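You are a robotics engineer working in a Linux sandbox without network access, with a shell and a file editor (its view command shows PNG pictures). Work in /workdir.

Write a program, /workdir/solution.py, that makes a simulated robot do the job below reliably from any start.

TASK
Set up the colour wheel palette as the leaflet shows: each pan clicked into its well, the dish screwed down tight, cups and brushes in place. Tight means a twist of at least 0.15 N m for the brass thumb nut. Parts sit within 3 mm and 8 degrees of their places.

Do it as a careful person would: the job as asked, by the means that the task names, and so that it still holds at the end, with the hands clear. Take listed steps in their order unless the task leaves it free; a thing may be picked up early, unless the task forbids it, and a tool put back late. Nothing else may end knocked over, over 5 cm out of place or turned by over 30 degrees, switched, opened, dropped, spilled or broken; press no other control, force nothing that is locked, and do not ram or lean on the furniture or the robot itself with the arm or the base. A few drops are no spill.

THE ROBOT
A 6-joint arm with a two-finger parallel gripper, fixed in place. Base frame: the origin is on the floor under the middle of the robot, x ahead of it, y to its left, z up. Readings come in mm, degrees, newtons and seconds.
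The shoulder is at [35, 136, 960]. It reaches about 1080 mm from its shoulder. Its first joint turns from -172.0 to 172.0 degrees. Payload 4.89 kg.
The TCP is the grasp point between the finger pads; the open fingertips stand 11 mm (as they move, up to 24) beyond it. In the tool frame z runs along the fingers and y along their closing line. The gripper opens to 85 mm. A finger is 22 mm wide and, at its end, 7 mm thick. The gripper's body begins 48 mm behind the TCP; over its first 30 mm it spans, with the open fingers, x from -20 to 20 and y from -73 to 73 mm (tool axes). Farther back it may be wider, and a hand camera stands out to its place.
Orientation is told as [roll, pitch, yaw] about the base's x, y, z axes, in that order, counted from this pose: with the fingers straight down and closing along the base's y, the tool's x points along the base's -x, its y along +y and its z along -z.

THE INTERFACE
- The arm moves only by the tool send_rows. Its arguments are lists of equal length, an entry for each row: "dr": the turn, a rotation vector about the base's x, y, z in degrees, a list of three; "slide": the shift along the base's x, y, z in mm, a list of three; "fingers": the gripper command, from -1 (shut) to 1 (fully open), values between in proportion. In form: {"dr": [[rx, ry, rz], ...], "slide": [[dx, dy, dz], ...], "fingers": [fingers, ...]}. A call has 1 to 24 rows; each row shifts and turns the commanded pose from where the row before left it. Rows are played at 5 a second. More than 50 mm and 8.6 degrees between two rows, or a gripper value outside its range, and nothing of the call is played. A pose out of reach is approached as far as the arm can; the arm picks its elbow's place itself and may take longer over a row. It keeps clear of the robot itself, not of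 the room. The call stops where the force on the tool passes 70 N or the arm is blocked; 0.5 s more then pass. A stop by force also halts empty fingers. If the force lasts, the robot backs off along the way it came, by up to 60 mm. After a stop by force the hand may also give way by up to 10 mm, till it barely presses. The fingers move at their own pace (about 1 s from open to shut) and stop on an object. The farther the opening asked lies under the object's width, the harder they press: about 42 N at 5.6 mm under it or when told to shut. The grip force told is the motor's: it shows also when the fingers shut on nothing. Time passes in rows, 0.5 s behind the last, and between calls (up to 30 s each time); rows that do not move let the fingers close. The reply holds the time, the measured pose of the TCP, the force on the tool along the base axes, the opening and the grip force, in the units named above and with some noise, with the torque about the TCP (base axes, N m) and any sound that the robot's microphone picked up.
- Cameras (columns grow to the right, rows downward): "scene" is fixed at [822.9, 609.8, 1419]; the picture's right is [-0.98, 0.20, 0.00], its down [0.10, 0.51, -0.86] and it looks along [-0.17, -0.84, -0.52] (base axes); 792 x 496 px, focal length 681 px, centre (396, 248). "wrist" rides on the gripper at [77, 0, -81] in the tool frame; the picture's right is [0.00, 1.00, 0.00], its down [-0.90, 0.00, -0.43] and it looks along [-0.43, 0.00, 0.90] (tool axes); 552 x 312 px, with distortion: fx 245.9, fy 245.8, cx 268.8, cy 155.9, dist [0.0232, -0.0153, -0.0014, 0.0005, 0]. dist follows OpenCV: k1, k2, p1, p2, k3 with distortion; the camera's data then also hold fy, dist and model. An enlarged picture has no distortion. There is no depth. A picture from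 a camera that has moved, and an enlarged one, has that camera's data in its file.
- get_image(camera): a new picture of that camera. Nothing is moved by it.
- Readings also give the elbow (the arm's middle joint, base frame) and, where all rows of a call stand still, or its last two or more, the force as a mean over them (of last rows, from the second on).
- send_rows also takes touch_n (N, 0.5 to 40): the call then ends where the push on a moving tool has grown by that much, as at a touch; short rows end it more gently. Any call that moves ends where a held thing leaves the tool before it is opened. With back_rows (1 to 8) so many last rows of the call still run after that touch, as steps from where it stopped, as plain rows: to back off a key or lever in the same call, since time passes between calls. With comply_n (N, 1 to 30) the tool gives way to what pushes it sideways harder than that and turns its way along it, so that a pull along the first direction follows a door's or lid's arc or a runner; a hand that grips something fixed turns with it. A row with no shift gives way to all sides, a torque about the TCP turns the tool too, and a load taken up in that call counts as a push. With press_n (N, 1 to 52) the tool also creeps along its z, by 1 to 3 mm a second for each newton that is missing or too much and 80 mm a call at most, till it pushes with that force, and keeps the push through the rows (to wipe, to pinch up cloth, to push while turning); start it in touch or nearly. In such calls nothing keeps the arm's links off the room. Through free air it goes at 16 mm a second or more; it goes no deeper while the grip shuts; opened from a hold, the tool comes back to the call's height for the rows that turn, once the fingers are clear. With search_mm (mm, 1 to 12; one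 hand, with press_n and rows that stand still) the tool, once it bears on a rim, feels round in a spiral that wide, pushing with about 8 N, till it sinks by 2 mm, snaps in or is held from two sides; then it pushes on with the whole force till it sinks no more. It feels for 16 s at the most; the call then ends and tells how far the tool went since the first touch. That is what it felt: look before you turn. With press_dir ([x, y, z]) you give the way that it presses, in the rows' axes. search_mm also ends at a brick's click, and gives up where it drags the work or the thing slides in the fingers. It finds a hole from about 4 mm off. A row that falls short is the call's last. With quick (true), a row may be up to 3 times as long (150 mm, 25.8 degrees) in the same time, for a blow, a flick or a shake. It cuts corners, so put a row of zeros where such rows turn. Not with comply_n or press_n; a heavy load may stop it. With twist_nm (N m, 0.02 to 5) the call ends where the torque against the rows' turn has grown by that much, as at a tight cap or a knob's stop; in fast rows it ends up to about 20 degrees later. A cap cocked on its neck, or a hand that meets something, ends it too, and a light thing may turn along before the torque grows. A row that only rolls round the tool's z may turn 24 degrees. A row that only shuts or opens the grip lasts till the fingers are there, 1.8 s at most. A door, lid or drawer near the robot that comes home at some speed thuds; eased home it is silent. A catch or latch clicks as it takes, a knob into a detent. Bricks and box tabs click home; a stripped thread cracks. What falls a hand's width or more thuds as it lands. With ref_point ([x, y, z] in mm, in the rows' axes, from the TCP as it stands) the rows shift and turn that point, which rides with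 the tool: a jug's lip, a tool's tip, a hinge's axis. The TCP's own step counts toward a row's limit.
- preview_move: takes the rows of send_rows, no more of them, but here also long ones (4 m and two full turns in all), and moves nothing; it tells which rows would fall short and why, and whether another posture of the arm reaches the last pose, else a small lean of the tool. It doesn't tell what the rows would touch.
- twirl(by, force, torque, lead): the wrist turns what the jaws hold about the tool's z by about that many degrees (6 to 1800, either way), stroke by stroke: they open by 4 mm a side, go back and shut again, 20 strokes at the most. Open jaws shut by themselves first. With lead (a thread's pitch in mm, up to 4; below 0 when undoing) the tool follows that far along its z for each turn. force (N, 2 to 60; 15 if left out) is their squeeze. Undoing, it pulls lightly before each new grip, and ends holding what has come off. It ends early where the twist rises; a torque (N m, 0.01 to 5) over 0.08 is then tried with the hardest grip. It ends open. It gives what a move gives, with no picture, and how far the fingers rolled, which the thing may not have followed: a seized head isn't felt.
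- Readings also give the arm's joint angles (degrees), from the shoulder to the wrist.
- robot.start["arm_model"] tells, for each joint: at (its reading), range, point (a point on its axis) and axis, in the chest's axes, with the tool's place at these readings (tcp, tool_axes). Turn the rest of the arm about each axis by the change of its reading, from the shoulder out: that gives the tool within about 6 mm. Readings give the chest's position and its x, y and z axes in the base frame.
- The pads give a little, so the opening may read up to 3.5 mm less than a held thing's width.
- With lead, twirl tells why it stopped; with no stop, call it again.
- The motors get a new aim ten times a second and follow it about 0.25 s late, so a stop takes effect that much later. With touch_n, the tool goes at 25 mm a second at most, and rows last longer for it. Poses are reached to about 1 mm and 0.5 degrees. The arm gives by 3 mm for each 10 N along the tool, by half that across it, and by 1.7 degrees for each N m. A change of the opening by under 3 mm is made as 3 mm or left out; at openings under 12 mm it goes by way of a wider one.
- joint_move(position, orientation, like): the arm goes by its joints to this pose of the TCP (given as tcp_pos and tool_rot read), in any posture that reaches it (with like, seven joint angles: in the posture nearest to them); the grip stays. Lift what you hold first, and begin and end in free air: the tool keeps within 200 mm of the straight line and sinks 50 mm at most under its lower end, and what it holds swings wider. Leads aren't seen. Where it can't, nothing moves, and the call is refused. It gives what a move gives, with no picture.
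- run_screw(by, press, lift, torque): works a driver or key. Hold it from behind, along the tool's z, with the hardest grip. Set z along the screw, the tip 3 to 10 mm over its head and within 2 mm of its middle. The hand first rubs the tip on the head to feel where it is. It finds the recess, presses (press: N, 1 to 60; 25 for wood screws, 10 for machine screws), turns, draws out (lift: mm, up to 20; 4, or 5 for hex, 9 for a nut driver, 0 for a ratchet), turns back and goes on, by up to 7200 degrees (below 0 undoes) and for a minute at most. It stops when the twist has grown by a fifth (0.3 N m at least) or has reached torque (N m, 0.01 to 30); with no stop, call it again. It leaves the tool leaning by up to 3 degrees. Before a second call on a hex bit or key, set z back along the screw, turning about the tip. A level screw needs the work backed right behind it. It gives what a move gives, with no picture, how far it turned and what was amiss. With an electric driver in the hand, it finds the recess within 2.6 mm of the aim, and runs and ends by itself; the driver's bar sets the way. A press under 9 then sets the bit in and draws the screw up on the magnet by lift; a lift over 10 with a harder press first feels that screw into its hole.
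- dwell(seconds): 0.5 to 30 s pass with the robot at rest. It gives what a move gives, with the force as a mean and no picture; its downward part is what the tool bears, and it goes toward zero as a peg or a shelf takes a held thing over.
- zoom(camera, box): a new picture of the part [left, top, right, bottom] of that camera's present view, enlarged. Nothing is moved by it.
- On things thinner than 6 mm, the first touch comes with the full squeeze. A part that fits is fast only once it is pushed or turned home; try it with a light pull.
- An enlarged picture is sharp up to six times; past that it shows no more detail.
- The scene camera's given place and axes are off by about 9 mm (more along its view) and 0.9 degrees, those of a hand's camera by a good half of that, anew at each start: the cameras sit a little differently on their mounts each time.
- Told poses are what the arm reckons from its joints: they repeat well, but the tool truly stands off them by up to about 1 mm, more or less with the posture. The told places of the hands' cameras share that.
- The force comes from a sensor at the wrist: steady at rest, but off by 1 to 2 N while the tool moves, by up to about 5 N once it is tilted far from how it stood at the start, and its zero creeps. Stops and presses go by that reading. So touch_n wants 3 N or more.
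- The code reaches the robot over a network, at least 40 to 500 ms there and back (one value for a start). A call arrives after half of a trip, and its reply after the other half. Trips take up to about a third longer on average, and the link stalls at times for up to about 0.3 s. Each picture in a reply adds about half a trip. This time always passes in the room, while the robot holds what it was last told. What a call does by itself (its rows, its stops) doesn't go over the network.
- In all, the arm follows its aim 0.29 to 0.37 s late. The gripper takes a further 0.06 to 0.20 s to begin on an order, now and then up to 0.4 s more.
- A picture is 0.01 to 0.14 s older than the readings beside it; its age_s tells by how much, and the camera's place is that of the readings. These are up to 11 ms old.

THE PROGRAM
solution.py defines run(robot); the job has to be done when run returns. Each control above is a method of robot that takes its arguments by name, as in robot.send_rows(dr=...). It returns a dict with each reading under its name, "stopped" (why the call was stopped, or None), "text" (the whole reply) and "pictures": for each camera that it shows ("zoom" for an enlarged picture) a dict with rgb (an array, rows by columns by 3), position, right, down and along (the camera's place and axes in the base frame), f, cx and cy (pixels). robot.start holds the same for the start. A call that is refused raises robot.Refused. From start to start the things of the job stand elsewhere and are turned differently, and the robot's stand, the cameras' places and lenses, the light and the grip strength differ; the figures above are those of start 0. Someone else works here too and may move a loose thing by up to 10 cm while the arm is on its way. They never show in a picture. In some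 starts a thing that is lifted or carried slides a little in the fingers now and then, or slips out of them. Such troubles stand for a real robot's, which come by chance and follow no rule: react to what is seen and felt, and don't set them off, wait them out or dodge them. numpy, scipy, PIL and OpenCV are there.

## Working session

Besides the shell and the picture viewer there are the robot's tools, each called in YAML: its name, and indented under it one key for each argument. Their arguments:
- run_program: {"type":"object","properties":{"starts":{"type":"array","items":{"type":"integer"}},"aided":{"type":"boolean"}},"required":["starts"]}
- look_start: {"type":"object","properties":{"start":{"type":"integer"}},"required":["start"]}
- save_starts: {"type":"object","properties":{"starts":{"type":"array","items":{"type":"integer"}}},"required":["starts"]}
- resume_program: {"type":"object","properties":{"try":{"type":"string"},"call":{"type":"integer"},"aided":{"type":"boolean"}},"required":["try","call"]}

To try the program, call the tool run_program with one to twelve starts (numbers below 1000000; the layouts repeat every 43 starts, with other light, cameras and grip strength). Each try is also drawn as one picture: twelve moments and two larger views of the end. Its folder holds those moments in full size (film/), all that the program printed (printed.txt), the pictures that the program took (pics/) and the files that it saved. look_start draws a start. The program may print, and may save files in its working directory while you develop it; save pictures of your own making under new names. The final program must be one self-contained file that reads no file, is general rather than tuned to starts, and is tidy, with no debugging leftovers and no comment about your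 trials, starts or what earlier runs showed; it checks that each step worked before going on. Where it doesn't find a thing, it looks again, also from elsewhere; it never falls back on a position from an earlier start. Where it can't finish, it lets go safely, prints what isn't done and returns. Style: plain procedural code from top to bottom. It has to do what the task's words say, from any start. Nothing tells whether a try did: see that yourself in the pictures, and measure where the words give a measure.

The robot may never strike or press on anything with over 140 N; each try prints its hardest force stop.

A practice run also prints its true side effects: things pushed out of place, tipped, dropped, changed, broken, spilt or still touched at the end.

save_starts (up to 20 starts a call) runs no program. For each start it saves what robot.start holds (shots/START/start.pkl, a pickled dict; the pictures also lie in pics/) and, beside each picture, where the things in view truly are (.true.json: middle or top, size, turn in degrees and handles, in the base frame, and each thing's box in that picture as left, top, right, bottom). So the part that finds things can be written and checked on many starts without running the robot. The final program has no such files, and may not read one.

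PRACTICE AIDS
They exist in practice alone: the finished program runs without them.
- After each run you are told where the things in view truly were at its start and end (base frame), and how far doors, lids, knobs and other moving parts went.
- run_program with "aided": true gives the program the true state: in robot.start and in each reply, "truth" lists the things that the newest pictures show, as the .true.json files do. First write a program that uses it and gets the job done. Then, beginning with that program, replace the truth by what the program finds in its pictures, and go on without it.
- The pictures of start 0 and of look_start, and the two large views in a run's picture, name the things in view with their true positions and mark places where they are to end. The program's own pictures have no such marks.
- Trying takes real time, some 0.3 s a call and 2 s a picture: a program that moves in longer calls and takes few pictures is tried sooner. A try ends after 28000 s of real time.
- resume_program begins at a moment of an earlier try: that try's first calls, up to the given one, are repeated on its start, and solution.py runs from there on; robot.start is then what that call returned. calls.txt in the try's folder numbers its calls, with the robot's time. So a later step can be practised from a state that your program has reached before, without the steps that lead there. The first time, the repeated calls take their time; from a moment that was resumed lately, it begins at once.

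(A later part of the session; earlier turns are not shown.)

```bash
cd /workdir && sed -n 1,420p solution.py
```

```text
"""Set up the colour wheel palette: pans, dish, thumb nut, cups and brushes.

Lengths are in mm and angles in degrees. The kit's frame has its origin under
the middle of the block, x towards the cup wells and y towards the leaflet.
"""
from collections import namedtuple
from itertools import count
from types import SimpleNamespace

import cv2
import numpy as np
from scipy.ndimage import gaussian_filter1d
from scipy.optimize import least_squares
from scipy.spatial.transform import Rotation

# The kit and the station, in the kit's frame; boxes are (x0, x1, y0, y1).
TABLE_Z, BOARD_Z, RACK_Z, BLOCK_Z, WELL_Z, HOLDER_Z, SHELF_Z = 740., 749., 767., 777., 771., 799., 1280.
TABLE = (-600., 600., -400., 400.)
BOARD = (-369., 369., -130., 155.)
RACK = ((240., 356., -84., -76.), (240., 356., -19., -11.))
NOTCHES, NOTCH_Y, NOTCH_Z = {'red brush': 334., 'blue brush': 258., 'green brush': 296.}, -12.5, 761.5
BLOCK = (-142., 142., -102., 102.)
HOLDER = (55., 133., 57., 83.)
SHELF_Y, LEAFLET_Y, LEAFLET_HALF, LEAFLET_LEAN = 100., 187., 210., 35.
WOOD = np.array([1., .715, .475])
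STUD, STUD_Z, PITCH, WHEEL_RADIUS, DISH_DEPTH = (-40., 0.), 794.5, 1.25, 76., 11.5

# The paints as the leaflet orders them, clockwise from the top, as shares of white.
PAINTS = {
    'yellow pan': (1.01, .89, .20), 'orange pan': (.98, .54, .21), 'red pan': (.81, .21, .21),
    'pink pan': (.97, .56, .78), 'purple pan': (.43, .24, .63), 'blue pan': (.22, .34, .80),
    'teal pan': (.19, .68, .74), 'green pan': (.27, .61, .27), 'beige pan': (.93, .81, .63),
    'brown pan': (.48, .32, .24), 'grey pan': (.56, .59, .63), 'black pan': (.22, .22, .23)}
CUPS = ('rear cup', 'front cup')
BRUSHES = {'red brush': 5., 'blue brush': 4., 'green brush': 3.}

# Where the middle of each thing's top belongs; a brush's top is that of its handle.
HOMES = {name: (STUD[0] + WHEEL_RADIUS * np.sin(i * np.pi / 6), STUD[1] + WHEEL_RADIUS * np.cos(i * np.pi / 6), 788.)
         for i, name in enumerate(PAINTS)}
HOMES.update({
    'dish': (*STUD, 797.), 'nut': (*STUD, 809.), 'rear cup': (100., -4., 816.), 'front cup': (100., -66., 816.),
    'red brush': (68., 70., 877.), 'blue brush': (94., 70., 877.), 'green brush': (120., 70., 877.)})

# Weights of red, green and blue whose sum is positive for a brush's handle and negative for all round it.
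HUES = {'red brush': (1., -1.85, 0.), 'blue brush': (0., -1.45, 1.), 'green brush': (-1.25, 1., 0.)}

# A thing is measured by the circle of radius edge on its top, which may be off by slack, or else by
# the silhouette of its convex parts, each a list of (depth under the top, radius).
SHAPES = {
    'pan': SimpleNamespace(radius=15., height=17., above=0., edge=13.7, slack=.4, parts=([(0., 15.), (17., 15.)],)),
    'dish': SimpleNamespace(radius=43., height=20., above=0., edge=41.3, slack=.7, parts=([(0., 43.), (20., 43.)],)),
    'cup': SimpleNamespace(radius=23., height=45., above=0., edge=21., slack=.6, parts=([(0., 23.), (45., 23.)],)),
    'nut': SimpleNamespace(radius=14., height=27., above=0., edge=None,
                           parts=([(0., 13.5), (11.5, 13.6)], [(11.5, 9.), (27., 9.)])),
    **{name: SimpleNamespace(radius=r, height=100., above=25. + 6. * r, edge=None,
                             parts=([(0., r), (97., r), (100., .55 * r)],)) for name, r in BRUSHES.items()}}

# How each kind is taken:
#   width, openings, release: the fingers' gap when holding it, coming to it and letting it go
#   rights, lying: the tilt from which it falls back upright, and its tilt when toppled
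#   leans, direct: the angles that the tool may make with its axis, and those fit for setting it in
#   grips: (depth, x, y, back, cost), where the point of its axis at that depth under its top
#          comes to x and y of the tool, back mm behind the fingertips
GRASPS = {
    'pan': SimpleNamespace(
        width=30., openings=(44., 37.), release=39., rights=36., lying=90.,
        leans=range(-140, 141, 10), direct=(0,),
        grips=[(4., 0., 0., 5., 0.), (2., 0., 0., 5., 6.), (8.5, 0., 0., 7., 40.), (12.5, 0., 0., 4., 45.)]),
    'dish': SimpleNamespace(
        width=5., openings=(20., 14.), release=17., rights=20., lying=0.,
        leans=range(-50, 51, 10), direct=range(-30, 31, 10),
        grips=[(d, 0., y, 5., 8. - 2. * d) for d in (4., 2., 0.) for y in (-40., 40.)]),
    'nut': SimpleNamespace(
        width=28., openings=(42., 35.), release=40., rights=8., lying=72.,
        leans=range(-140, 141, 10), direct=(0,),
        grips=[(6., 0., 0., 5., 0.), *[(d, x, 0., 4., d + 3.) for d in (7., 9.) for x in (-5., 5.)],
               *[(6., 0., 0., b, 60. - 10. * b) for b in (2., 0., -2., -4.)]]),
    'cup': SimpleNamespace(
        width=46., openings=(61., 53.), release=57., rights=22., lying=90.,
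        leans=range(-140, 141, 10), direct=range(-20, 21, 10),
        grips=[(14., 0., 0., 6., 0.), (8., 0., 0., 6., 8.), (30., 0., 0., 6., 30.)]),
    **{name: SimpleNamespace(
        width=2. * r, openings=(24., 2. * r + 6.5), release=18.,
        leans=range(-110, 111, 10), direct=(60, 70, 80),
        grips=[(d, 0., 0., b, abs(d - 31.) / 2 + 3. * (8. - b) + 25. * (d > 55.))
               for d in (31., 24., 40., 50., 12., 65., 78., 90.) for b in (8., 5., 2.)])
       for name, r in BRUSHES.items()}}

# The arm and the hand.
UP = np.array([0., 0., 1.])
UNMOVED = [(np.zeros(3), np.eye(3))]
FINGERS_DOWN = np.diag([-1., 1., -1.])
WRIST_TO_TCP, WRIST_LINK, WRIST_SIDE, ARM_LINK, ARM_REACH, ARM_RADIUS = 242., 100., 134., 409., 803., 70.
CAMERA_PLACE = np.array([77., 0., -80.7])
CAMERA_AXES = np.array([[0., -.9028, -.4301], [1., 0., 0.], [0., -.4301, .9028]])

# Carried things and the hand pass above this height.
CLEAR_Z = 806.

# The twist that the nut is given, in N m, and a weight in N that none of the loose things has.
TIGHT, HEAVY = .25, 5.

Cylinder = namedtuple('Cylinder', 'top axis radius height bore', defaults=[-np.inf])

arm = SimpleNamespace()      # the robot, its last reading, its camera's calibration and its load
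kit = SimpleNamespace()      # the frame of the block, which is loose and may get shifted
station = SimpleNamespace()  # the frame of the table, board, rack and leaflet: the block's at first sight
things = {}                  # where each thing was last seen, by name
unsure = {}                  # tall things that weren't found again, and are still kept clear of
done = set()                 # the names of the things that were seen to be in their places
numbers = count()            # for telling apart the cups that have no name yet


class Trouble(Exception):
    """A step can't be carried on as planned."""


class Hemmed(Trouble):
    """Other things leave the hand no way to a thing."""


# A fit to a poor picture can also fail within the numerical libraries.
SETBACKS = (Trouble, ValueError, cv2.error)


# ---------------------------------------------------------------- geometry

def unit(v):
    return v / np.linalg.norm(v, axis=-1, keepdims=True)


def turn(vector):
    """Rotation matrix of a rotation vector."""
    return Rotation.from_rotvec(np.array(vector, float), degrees=True).as_matrix()


def turn_of(matrix):
    """Rotation vector of a rotation matrix."""
    return Rotation.from_matrix(matrix).as_rotvec(degrees=True)


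def angle_between(a, b):
    return np.degrees(np.arctan2(np.linalg.norm(np.cross(a, b)), np.dot(a, b)))


def swing(a, b):
    """The shortest rotation that takes direction a to direction b."""
    axis = np.cross(a, b)
    if np.linalg.norm(axis) < 1e-9:
        axis = np.cross(a, [.6, .8, 0.])
    return turn(unit(axis) * angle_between(a, b))


def wrap(angle):
    """The same angle between -180 and 180."""
    return (angle + 180.) % 360. - 180.


def level(angle):
    """The level unit vector with this bearing."""
    return np.array([np.cos(np.radians(angle)), np.sin(np.radians(angle)), 0.])


def bearing(v):
    return np.degrees(np.arctan2(v[1], v[0]))


def gap(a, b):
    """Level distance between two points."""
    return np.hypot(a[0] - b[0], a[1] - b[1])


def from_kit(points, frame=kit):
    """Base-frame points from points of the kit's frame."""
    return frame.origin + np.asarray(points, float) @ turn(UP * frame.yaw).T


def to_kit(points, frame=kit):
    """Points of the kit's frame from base-frame points."""
    return (np.asarray(points, float) - frame.origin) @ turn(UP * frame.yaw)


def corner_distance(a, b):
    """Signed distance from a corner's region, given those from its two square faces."""
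    return np.hypot(np.maximum(a, 0.), np.maximum(b, 0.)) + np.minimum(np.maximum(a, b), 0.)


def box_distance(points, box):
    """Signed level distance of kit-frame points from a box (x0, x1, y0, y1)."""
    return corner_distance(np.maximum(box[0] - points[..., 0], points[..., 0] - box[1]),
                           np.maximum(box[2] - points[..., 1], points[..., 1] - box[3]))


def floor_under(point):
    """The height of the block, the board or the table, whichever lies under a point."""
    if box_distance(to_kit(point), BLOCK) < 0.:
        return BLOCK_Z
    return BOARD_Z if box_distance(to_kit(point, station), BOARD) < 0. else TABLE_Z


def leaflet_distance(points):
    """Signed distance of kit-frame points from the leaflet and the room behind it."""
    lean = np.radians(LEAFLET_LEAN)
    before = (LEAFLET_Y - points[..., 1]) * np.cos(lean) + (points[..., 2] - TABLE_Z) * np.sin(lean)
    return corner_distance(before, abs(points[..., 0]) - LEAFLET_HALF)


def wall_distance(points):
    """Distance of kit-frame points from the two walls and from the shelf with its brackets."""
    x, y, z = np.moveaxis(points, -1, 0)
    shelf = corner_distance(SHELF_Y - y, SHELF_Z - z - .6 * np.maximum(y - SHELF_Y - 50., 0.))
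    return np.minimum(np.minimum(TABLE[1] - x, TABLE[3] - y), shelf)


# ------------------------------------------------------------------ motion

def hand_axes(heading, tilt=0.):
    """Tool axes with the camera looking along heading and the fingers tilted that way."""
    return turn(UP * heading) @ turn([0., -tilt, 0.]) @ FINGERS_DOWN


def hand_pose():
    """The tool's place and axes at the last reading."""
    reading = arm.reading
    axes = Rotation.from_euler('xyz', reading['tool_rot'], degrees=True).as_matrix()
    return np.array(reading['tcp_pos']) + arm.offset, axes @ FINGERS_DOWN


def posture(place, axes):
    """The arm at a tool pose: its stretch, its last joint's angle, the sine of its wrist's bend, and its room."""
    wrist = place - WRIST_TO_TCP * axes[:, 2] - arm.shoulder
    first = bearing(wrist) - np.degrees(np.arcsin(min(1., WRIST_SIDE / np.hypot(*wrist[:2]))))
    side = level(first + 90.)
    bend = np.cross(axes[:, 2], side)
    outward = unit(bend + 1e-9)
    forearm = wrist - WRIST_LINK * outward - WRIST_SIDE * side
    stretch = np.linalg.norm(forearm)
    elbow = forearm / 2 + np.cross(forearm, side) * np.sqrt(max((ARM_LINK / stretch) ** 2 - .25, 0.))
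    joints = np.r_[[wrist, forearm + WRIST_SIDE * side], np.linspace(forearm, elbow, 5)]
    return SimpleNamespace(
        stretch=stretch, roll=np.degrees(np.arctan2(outward @ axes[:, 1], -outward @ axes[:, 0])),
        bend=np.linalg.norm(bend), room=wall_distance(to_kit(arm.shoulder + joints, station)).min() - ARM_RADIUS)


def reachable(place, axes):
    """Whether the arm can hold a tool pose, well within its limits and clear of the walls."""
    held = posture(place, axes)
    return 230. < held.stretch < ARM_REACH and abs(held.roll) < 166. and held.bend > .45 and held.room > 15.


def send(turns, slides, **options):
    """Play rows, and tell why they were stopped, if they were."""
    for i in range(0, len(turns), 24):
        part = slice(i, i + 24)
        arm.reading = arm.robot.send_rows(
            dr=np.array(turns[part], float).tolist(), slide=np.array(slides[part], float).tolist(),
            fingers=[arm.opening / 42.5 - 1.] * len(turns[part]), **options)
        if 'snap' in arm.reading['text'] or 'click' in arm.reading['text']:
            arm.clicked = True
        if arm.reading['stopped']:
            break
    return arm.reading['stopped']


def path_between(start, end, step):
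    """Poses along a straight line, rolling the way that the last joint allows."""
    ends = []
    for place, axes in (start, end):
        lean = swing(-UP, axes[:, 2])
        heading = bearing(-(lean.T @ axes)[:, 0])
        ahead = bearing(place - arm.shoulder) - posture(place, axes).roll
        ends.append(np.r_[place, turn_of(lean), ahead + wrap(heading - ahead)])
    change = ends[1] - ends[0]
    rows = int(max(np.linalg.norm(change[:3]) / step, (np.linalg.norm(change[3:6]) + abs(change[6])) / 8.3)) + 1
    return [(b[:3], turn(b[3:6]) @ hand_axes(b[6])) for b in np.linspace(ends[0], ends[1], rows + 1)]


def follow(poses, rest=0, **options):
    """Go through poses, the first being the present one, and tell why that was stopped, if it was."""
    turns = [turn_of(b[1] @ a[1].T) for a, b in zip(poses, poses[1:])]
    slides = [b[0] - a[0] for a, b in zip(poses, poses[1:])]
    return send(turns + [np.zeros(3)] * rest, slides + [np.zeros(3)] * rest, **options)


def move(place, axes, step=40., rest=0, **options):
    """Go straight to a tool pose, and tell why the move was stopped, if it was."""
    return follow(path_between(hand_pose(), (place, axes), step), rest, **options)


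def shift(vector, step=40., rest=0, **options):
    """Shift the commanded pose, and tell why the move was stopped, if it was."""
    rows = int(np.linalg.norm(vector) / step) + 1
    slides = [np.array(vector, float) / rows] * rows + [np.zeros(3)] * rest
    return send(np.zeros((len(slides), 3)), slides, **options)


def settle(place, axes, tolerance=.6):
    """Make up for what the joints' friction leaves of a move."""
    for _ in range(3):
        now, now_axes = hand_pose()
        if np.linalg.norm((place - now) * [1., 1., .6]) < tolerance and np.linalg.norm(turn_of(axes @ now_axes.T)) < .7:
            return
        move(now + .7 * (place - now), axes, rest=1)


def set_opening(width):
    """Drive the fingers to an opening, and tell the one that they reach."""
    arm.opening = width
    send(np.zeros((1, 3)), np.zeros((1, 3)))
    return arm.reading['width']


def fingertip(width):
    """How far the fingertips stand beyond the TCP at this opening."""
    return 24. - 57.15 * (.995 - np.sqrt(1. - (width / 114.3 - .1) ** 2))


# ----------------------------------------------------------------- cameras

def camera_of(picture):
    """The pinhole camera that a picture's data tell of, with that picture."""
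    axes = Rotation.from_matrix(np.array([picture[k] for k in ('right', 'down', 'along')]).T).as_matrix()
    return SimpleNamespace(
        place=np.array(picture['position']), axes=axes, f=picture['f'],
        centre=np.array([picture['cx'], picture['cy']]) - .5, image=picture['rgb'].astype(np.float32))


def corrected(camera, correction):
    """The camera after a shift and a turn in its own axes."""
    place, axes = camera.place + camera.axes @ correction[:3], camera.axes @ turn(correction[3:])
    return SimpleNamespace(**dict(vars(camera), place=place, axes=axes, told=camera))


def project(camera, points):
    """The pixels at which a camera sees points."""
    local = (np.asarray(points, float) - camera.place) @ camera.axes
    return camera.centre + camera.f * local[..., :2] / np.maximum(local[..., 2:], 1.)


def rays(camera, pixels):
    """The directions in which a camera sees pixels."""
    flat = (np.asarray(pixels, float) - camera.centre) / camera.f
    return unit(np.concatenate([flat, np.ones_like(flat[..., :1])], -1) @ camera.axes.T)


def on_plane(camera, pixels, point, normal=UP):
    """Where the pixels' rays meet a plane."""
    directions = rays(camera, pixels)
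    return camera.place + directions * ((point - camera.place) @ normal / (directions @ normal))[..., None]


def sample(image, pixels):
    """Picture values at a grid of pixels; NaN outside the picture."""
    pixels = pixels.astype(np.float32)
    return cv2.remap(image, pixels[..., 0], pixels[..., 1], cv2.INTER_LINEAR,
                     borderMode=cv2.BORDER_CONSTANT, borderValue=(np.nan,) * 4)


def wrist_camera(place, axes):
    """The whole view of the wrist camera at a tool pose, without a picture."""
    lens = arm.robot.start['pictures']['wrist']
    told = SimpleNamespace(place=place + axes @ CAMERA_PLACE, axes=axes @ CAMERA_AXES, f=lens['f'],
                           centre=np.array([lens['cx'], lens['cy']]), size=np.array(lens['rgb'].shape[1::-1]))
    return corrected(told, arm.correction)


def snap(point=None, span=None, pixel=None, zoom=1.):
    """An enlarged wrist picture, round a pixel, or span high round a point."""
    view = wrist_camera(*hand_pose())
    if point is not None:
        pixel = project(view, point)
        depth = (point - view.place) @ view.axes[:, 2]
        zoom = np.clip(view.size[1] * depth / (view.f * span), 1., 6.)
    half = view.size / zoom / 2
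    middle = np.clip(view.size / 2 if pixel is None else pixel, half, view.size - half)
    box = [int(round(v)) for v in (*(middle - half), *(middle + half))]
    picture = arm.robot.zoom(camera='wrist', box=box)['pictures']['zoom']
    told = camera_of(picture)
    offset = told.place - told.axes @ CAMERA_AXES.T @ CAMERA_PLACE - arm.reading['tcp_pos']
    if np.linalg.norm(offset) < 2.:
        arm.offset = offset
    told.image *= arm.gains
    return corrected(told, arm.correction)


def warmth(image):
    """Red over blue: about 0 for the table, 0.4 for the board and 0.7 for the block."""
    return np.log((image[..., 0] + 4.) / (image[..., 2] + 4.))


def redness(image):
    """Red over green: about -0.05 for the table, 0.15 for the board and 0.33 for the block."""
    return np.log((image[..., 0] + 4.) / (image[..., 1] + 4.))


def peaks(strength, positions):
    """Position and height of the highest peak in each row; height 0 where there is none."""
    usable = np.isfinite(strength).all(1)
    strength = np.nan_to_num(strength)
    at = strength.argmax(1)
    usable &= (at > 0) & (at < strength.shape[1] - 1)
    height = strength.max(1)
    near = abs(np.arange(strength.shape[1]) - at[:, None]) <= 6
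    weight = np.maximum(strength - .5 * height[:, None], 0.) * near + 1e-9 * near
    return (weight * positions).sum(1) / weight.sum(1), height * usable


# --------------------------------------------------------------- the block

def match_plan(camera, tint, z, middle, half, step, yaws, plan):
    """Best fit of a plan, plan(kit points) -> (values, mask), to a picture's tint."""
    grid = np.arange(-half, half, step)
    points = np.stack(np.meshgrid(grid + middle[0], grid + middle[1], [z]), -1)[:, :, 0]
    top = np.nan_to_num(sample(tint, project(camera, points)))
    reach = np.arange(-70, 71) * step
    patch = np.stack(np.meshgrid(reach, reach, [0.]), -1)[:, :, 0]
    best = (-1., None, None)
    for yaw in yaws:
        values, mask = plan(patch @ turn(UP * yaw))
        values = (values - values[mask].mean()) * mask
```

run_program:
  starts: [31,32,33,34,35,36]
  aided: false

```text
start 31: the program ran to its end; ended at 1011 s after 574 calls; force stops 0; side effects: none; picture: runs/029_start31/film.png
truly, at the start (base frame, mm): palette block middle [645.0, 140.0, 774.0], turned -90.0 degrees; mixing dish middle [799.0, -228.0, 759.0], turned 132.0 degrees; water cup middle [577.0, -45.0, 771.0], turned -163.0 degrees; water cup middle [730.0, -46.0, 771.0], turned 83.0 degrees; short red brush middle [609.0, -194.0, 767.0], turned -90.0 degrees; short blue brush middle [606.0, -118.0, 766.0], turned -90.0 degrees; short green brush middle [603.0, -156.0, 764.0], turned -90.0 degrees; round yellow pan middle [507.0, 417.0, 754.0], turned 88.0 degrees; round orange pan middle [508.0, 509.0, 754.0], turned -73.0 degrees; round red pan middle [812.0, 416.0, 754.0], turned -4.0 degrees; round pink pan middle [735.0, 470.0, 757.0],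 turned 44.0 degrees; round purple pan middle [782.0, 12.0, 757.0], turned 56.0 degrees; round blue pan middle [590.0, 358.0, 757.0], turned -179.0 degrees; round teal pan middle [696.0, 347.0, 757.0], turned -105.0 degrees; round green pan middle [683.0, 481.0, 757.0], turned 103.0 degrees; round beige pan middle [604.0, 430.0, 757.0], turned 112.0 degrees
truly, at the end (base frame, mm): palette block middle [644.0, 138.0, 774.0], turned -90.0 degrees; mixing dish middle [644.0, 178.0, 787.0], turned 125.0 degrees; water cup middle [641.0, 38.0, 793.0], turned -162.0 degrees; water cup middle [579.0, 37.0, 793.0], turned 84.0 degrees; short red brush middle [714.0, 70.0, 854.0], turned -104.0 degrees; short blue brush middle [715.0, 44.0, 851.0], turned -9.0 degrees; short green brush middle [715.0, 19.0, 848.0], turned 5.0 degrees; round yellow pan middle [719.0, 178.0, 780.0], turned 88.0 degrees; round orange pan middle [710.0, 140.0, 780.0], turned -19.0 degrees; round red pan middle [682.0, 112.0, 780.0], turned 66.0 degrees; round pink pan middle [644.0, 102.0, 780.0], turned 104.0 degrees; round purple pan middle [606.0, 112.0, 780.0], turned 57.0 degrees; round blue pan middle [578.0, 139.0, 780.0], turned 162.0 degrees; round teal pan middle [567.0, 177.0, 780.0], turned -134.0 degrees; round green pan middle [577.0, 215.0, 780.0], turned 74.0 degrees; round beige pan middle [605.0, 243.0, 780.0], turned 82.0 degrees

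start 32: the program ran to its end; ended at 1032 s after 624 calls; force stops 0; side effects: none; picture: runs/029_start32/film.png
truly, at the start (base frame, mm): palette block middle [767.0, -286.0, 774.0], turned -135.0 degrees; mixing dish middle [630.0, -634.0, 759.0], turned -65.0 degrees; water cup middle [565.0, -363.0, 771.0], turned -58.0 degrees; water cup middle [663.0, -477.0, 771.0], turned -59.0 degrees; short red brush middle [506.0, -497.0, 767.0], turned -135.0 degrees; short blue brush middle [558.0, -442.0, 766.0], turned -135.0 degrees; short green brush middle [529.0, -466.0, 764.0], turned -135.0 degrees; round yellow pan middle [802.0, -54.0, 754.0], turned -159.0 degrees; round orange pan middle [739.0, 6.0, 748.0], turned 131.0 degrees; round red pan middle [1108.0, -145.0, 757.0], turned -168.0 degrees; round pink pan middle [1053.0, -226.0, 757.0], turned 171.0 degrees; round purple pan middle [924.0, -172.0, 757.0], turned 132.0 degrees; round blue pan middle [998.0, 1.0, 757.0], turned -134.0 degrees; round teal pan middle [927.0, -315.0, 757.0], turned -127.0 degrees; round green pan middle [969.0, -149.0, 757.0], turned 109.0 degrees; round beige pan middle [946.0, 45.0, 757.0], turned 30.0 degrees
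truly, at the end (base frame, mm): palette block middle [767.0, -285.0, 774.0], turned -135.0 degrees; mixing dish middle [794.0, -257.0, 787.0], turned -75.0 degrees; water cup middle [650.0, -310.0, 793.0], turned -57.0 degrees; water cup middle [694.0, -353.0, 793.0], turned -59.0 degrees; short red brush middle [768.0, -383.0, 854.0], turned -154.0 degrees; short blue brush middle [750.0, -401.0, 851.0], turned -42.0 degrees; short green brush middle [731.0, -419.0, 849.0], turned -53.0 degrees; round yellow pan middle [849.0, -311.0, 780.0], turned -161.0 degrees; round orange pan middle [815.0, -330.0, 780.0], turned -179.0 degrees; round red pan middle [776.0, -330.0, 780.0], turned -153.0 degrees; round pink pan middle [741.0, -311.0, 780.0], turned 176.0 degrees; round purple pan middle [722.0, -277.0, 780.0], turned 112.0 degrees; round blue pan middle [722.0, -237.0, 780.0], turned -94.0 degrees; round teal pan middle [741.0, -203.0, 780.0], turned -166.0 degrees; round green pan middle [775.0, -184.0, 780.0], turned 43.0 degrees; round beige pan middle [815.0, -184.0, 780.0], turned 100.0 degrees

start 33: the program ran to its end; ended at 1060 s after 610 calls; force stops 0; side effects: none; picture: runs/029_start33/film.png
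truly, at the start (base frame, mm): palette block middle [661.0, -322.0, 774.0], turned -135.0 degrees; mixing dish middle [538.0, -582.0, 759.0], turned 43.0 degrees; water cup middle [470.0, -407.0, 771.0], turned -135.0 degrees; water cup middle [527.0, -463.0, 771.0], turned -135.0 degrees; short red brush middle [400.0, -533.0, 767.0], turned -135.0 degrees; short blue brush middle [451.0, -477.0, 766.0], turned -135.0 degrees; short green brush middle [422.0, -502.0, 764.0], turned -135.0 degrees; round yellow pan middle [686.0, -38.0, 748.0], turned 44.0 degrees; round orange pan middle [659.0, -102.0, 748.0], turned 41.0 degrees; round red pan middle [905.0, -33.0, 755.0], turned 144.0 degrees; round pink pan middle [958.0, -250.0, 757.0], turned -58.0 degrees; round purple pan middle [849.0, -354.0, 757.0], turned -39.0 degrees; round blue pan middle [786.0, -58.0, 757.0], turned -59.0 degrees; round teal pan middle [783.0, -174.0, 757.0], turned -135.0 degrees; round green pan middle [921.0, -107.0, 757.0], turned 5.0 degrees; round beige pan middle [799.0, 14.0, 754.0], turned -18.0 degrees
truly, at the end (base frame, mm): palette block middle [661.0, -322.0, 774.0], turned -135.0 degrees; mixing dish middle [688.0, -293.0, 787.0], turned 43.0 degrees; water cup middle [544.0, -347.0, 793.0], turned -135.0 degrees; water cup middle [587.0, -391.0, 793.0], turned -135.0 degrees; short red brush middle [662.0, -419.0, 854.0], turned -156.0 degrees; short blue brush middle [644.0, -438.0, 851.0], turned -54.0 degrees; short green brush middle [626.0, -456.0, 848.0], turned -44.0 degrees; round yellow pan middle [743.0, -347.0, 780.0], turned 45.0 degrees; round orange pan middle [709.0, -367.0, 780.0], turned 91.0 degrees; round red pan middle [669.0, -367.0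, 780.0], turned 126.0 degrees; round pink pan middle [635.0, -348.0, 780.0], turned -47.0 degrees; round purple pan middle [615.0, -314.0, 780.0], turned 11.0 degrees; round blue pan middle [615.0, -274.0, 780.0], turned -59.0 degrees; round teal pan middle [635.0, -240.0, 780.0], turned -154.0 degrees; round green pan middle [669.0, -220.0, 780.0], turned -25.0 degrees; round beige pan middle [708.0, -220.0, 780.0], turned -20.0 degrees

start 34: the program ran to its end; ended at 957 s after 611 calls; force stops 0; side effects: none; picture: runs/029_start34/film.png
truly, at the start (base frame, mm): palette block middle [645.0, 290.0, 774.0], turned -90.0 degrees; mixing dish middle [798.0, -71.0, 759.0], turned 98.0 degrees; water cup middle [570.0, 95.0, 771.0], turned -90.0 degrees; water cup middle [788.0, 147.0, 771.0], turned -96.0 degrees; short red brush middle [610.0, -44.0, 767.0], turned -90.0 degrees; short blue brush middle [606.0, 32.0, 766.0], turned -90.0 degrees; short green brush middle [603.0, -6.0, 764.0], turned -90.0 degrees; round yellow pan middle [555.0, 541.0, 757.0], turned 95.0 degrees; round orange pan middle [641.0, 530.0, 757.0], turned -107.0 degrees; round red pan middle [751.0, 633.0, 757.0], turned 70.0 degrees; round pink pan middle [812.0, 599.0, 754.0], turned -52.0 degrees; round purple pan middle [794.0, 421.0, 757.0], turned 149.0 degrees; round blue pan middle [506.0, 263.0, 754.0], turned 167.0 degrees; round teal pan middle [662.0, 467.0, 757.0], turned -163.0 degrees; round green pan middle [608.0, 598.0, 757.0], turned 104.0 degrees; round beige pan middle [519.0, 594.0, 757.0], turned 15.0 degrees
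truly, at the end (base frame, mm): palette block middle [645.0, 287.0, 774.0], turned -90.0 degrees; mixing dish middle [646.0, 327.0, 787.0], turned 109.0 degrees; water cup middle [641.0, 187.0, 793.0], turned -90.0 degrees; water cup middle [789.0, 145.0, 771.0], turned -96.0 degrees; short red brush middle [715.0, 219.0, 854.0], turned -90.0 degrees; short blue brush middle [715.0, 193.0, 851.0], turned 7.0 degrees; short green brush middle [715.0, 167.0, 848.0], turned 0.0 degrees; round yellow pan middle [721.0, 327.0, 780.0], turned 98.0 degrees; round orange pan middle [711.0, 289.0, 780.0], turned -57.0 degrees; round red pan middle [683.0, 261.0, 780.0], turned 140.0 degrees; round pink pan middle [645.0, 251.0, 780.0], turned -53.0 degrees; round purple pan middle [607.0, 261.0, 780.0], turned 149.0 degrees; round blue pan middle [579.0, 289.0, 780.0], turned 167.0 degrees; round teal pan middle [569.0, 327.0, 780.0], turned -163.0 degrees; round green pan middle [579.0, 365.0, 780.0], turned 85.0 degrees; round beige pan middle [607.0, 393.0, 780.0], turned -34.0 degrees
The front cup is not in place: the hand has no way to it.

start 35: the program ran to its end; ended at 1373 s after 708 calls; force stops 0; side effects: none; picture: runs/029_start35/film.png
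truly, at the start (base frame, mm): palette block middle [661.0, -392.0, 774.0], turned -135.0 degrees; mixing dish middle [565.0, -698.0, 759.0], turned 134.0 degrees; water cup middle [470.0, -477.0, 771.0], turned -135.0 degrees; water cup middle [527.0, -534.0, 771.0], turned -135.0 degrees; short red brush middle [400.0, -604.0, 767.0], turned -135.0 degrees; short blue brush middle [451.0, -548.0, 766.0], turned -135.0 degrees; short green brush middle [422.0, -572.0, 764.0], turned -135.0 degrees; round yellow pan middle [705.0, -97.0, 748.0], turned 4.0 degrees; round orange pan middle [836.0, -82.0, 757.0], turned 94.0 degrees; round red pan middle [1009.0, -227.0, 757.0], turned 74.0 degrees; round pink pan middle [952.0, -315.0, 757.0], turned 113.0 degrees; round purple pan middle [871.0, -332.0, 757.0], turned -135.0 degrees; round blue pan middle [571.0, -234.0, 748.0], turned 19.0 degrees; round teal pan middle [837.0, -428.0, 757.0], turned 2.0 degrees; round green pan middle [915.0, -201.0, 757.0], turned -135.0 degrees; round beige pan middle [852.0, -180.0, 757.0], turned -65.0 degrees
truly, at the end (base frame, mm): palette block middle [661.0, -392.0, 774.0], turned -135.0 degrees; mixing dish middle [688.0, -364.0, 787.0], turned 146.0 degrees; water cup middle [543.0, -415.0, 793.0], turned -112.0 degrees; water cup middle [586.0, -459.0, 793.0], turned -134.0 degrees; short red brush middle [662.0, -489.0, 854.0], turned -152.0 degrees; short blue brush middle [643.0, -508.0, 851.0], turned -55.0 degrees; short green brush middle [625.0, -526.0, 848.0], turned -44.0 degrees; round yellow pan middle [743.0, -418.0, 780.0], turned 4.0 degrees; round orange pan middle [708.0, -437.0, 780.0], turned -171.0 degrees; round red pan middle [669.0, -437.0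, 780.0], turned 75.0 degrees; round pink pan middle [635.0, -417.0, 780.0], turned 107.0 degrees; round purple pan middle [615.0, -383.0, 780.0], turned -154.0 degrees; round blue pan middle [616.0, -344.0, 780.0], turned -21.0 degrees; round teal pan middle [635.0, -310.0, 780.0], turned 2.0 degrees; round green pan middle [670.0, -290.0, 780.0], turned -135.0 degrees; round beige pan middle [709.0, -290.0, 780.0], turned -85.0 degrees

start 36: the program ran to its end; ended at 1536 s after 967 calls; force stops 0; side effects: none; picture: runs/029_start36/film.png
truly, at the start (base frame, mm): palette block middle [732.0, -322.0, 774.0], turned -135.0 degrees; mixing dish middle [572.0, -650.0, 759.0], turned 87.0 degrees; water cup middle [536.0, -397.0, 771.0], turned -53.0 degrees; water cup middle [569.0, -462.0, 771.0], turned -32.0 degrees; short red brush middle [471.0, -533.0, 767.0], turned -135.0 degrees; short blue brush middle [522.0, -477.0, 766.0], turned -135.0 degrees; short green brush middle [493.0, -502.0, 764.0], turned -135.0 degrees; round yellow pan middle [960.0, -40.0, 757.0], turned -59.0 degrees; round orange pan middle [697.0, 44.0, 748.0], turned 79.0 degrees; round red pan middle [1026.0, -267.0, 754.0], turned 88.0 degrees; round pink pan middle [1088.0, -170.0, 757.0], turned -166.0 degrees; round purple pan middle [942.0, -262.0, 757.0], turned -135.0 degrees; round blue pan middle [738.0, -123.0, 755.0], turned 147.0 degrees; round teal pan middle [923.0, -346.0, 757.0], turned -9.0 degrees; round green pan middle [955.0, -131.0, 757.0], turned 38.0 degrees; round beige pan middle [848.0, 34.0, 748.0], turned -137.0 degrees
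truly, at the end (base frame, mm): palette block middle [732.0, -321.0, 774.0], turned -135.0 degrees; mixing dish middle [761.0, -292.0, 787.0], turned 95.0 degrees; water cup middle [615.0, -346.0, 793.0], turned -53.0 degrees; water cup middle [660.0, -389.0, 793.0], turned -32.0 degrees; short red brush middle [734.0, -418.0, 854.0], turned -157.0 degrees; short blue brush middle [716.0, -437.0, 851.0], turned -41.0 degrees; short green brush middle [697.0, -455.0, 848.0], turned -69.0 degrees; round yellow pan middle [814.0, -346.0, 780.0], turned -59.0 degrees; round orange pan middle [780.0, -366.0, 780.0], turned 59.0 degrees; round red pan middle [741.0, -366.0, 780.0], turned 167.0 degrees; round pink pan middle [707.0, -346.0, 780.0], turned 180.0 degrees; round purple pan middle [687.0, -312.0, 780.0], turned -150.0 degrees; round blue pan middle [687.0, -273.0, 780.0], turned 125.0 degrees; round teal pan middle [707.0, -239.0, 780.0], turned -4.0 degrees; round green pan middle [741.0, -219.0, 780.0], turned 37.0 degrees; round beige pan middle [780.0, -219.0, 780.0], turned -157.0 degrees
The blue brush is not in place: it is not to be found.
```

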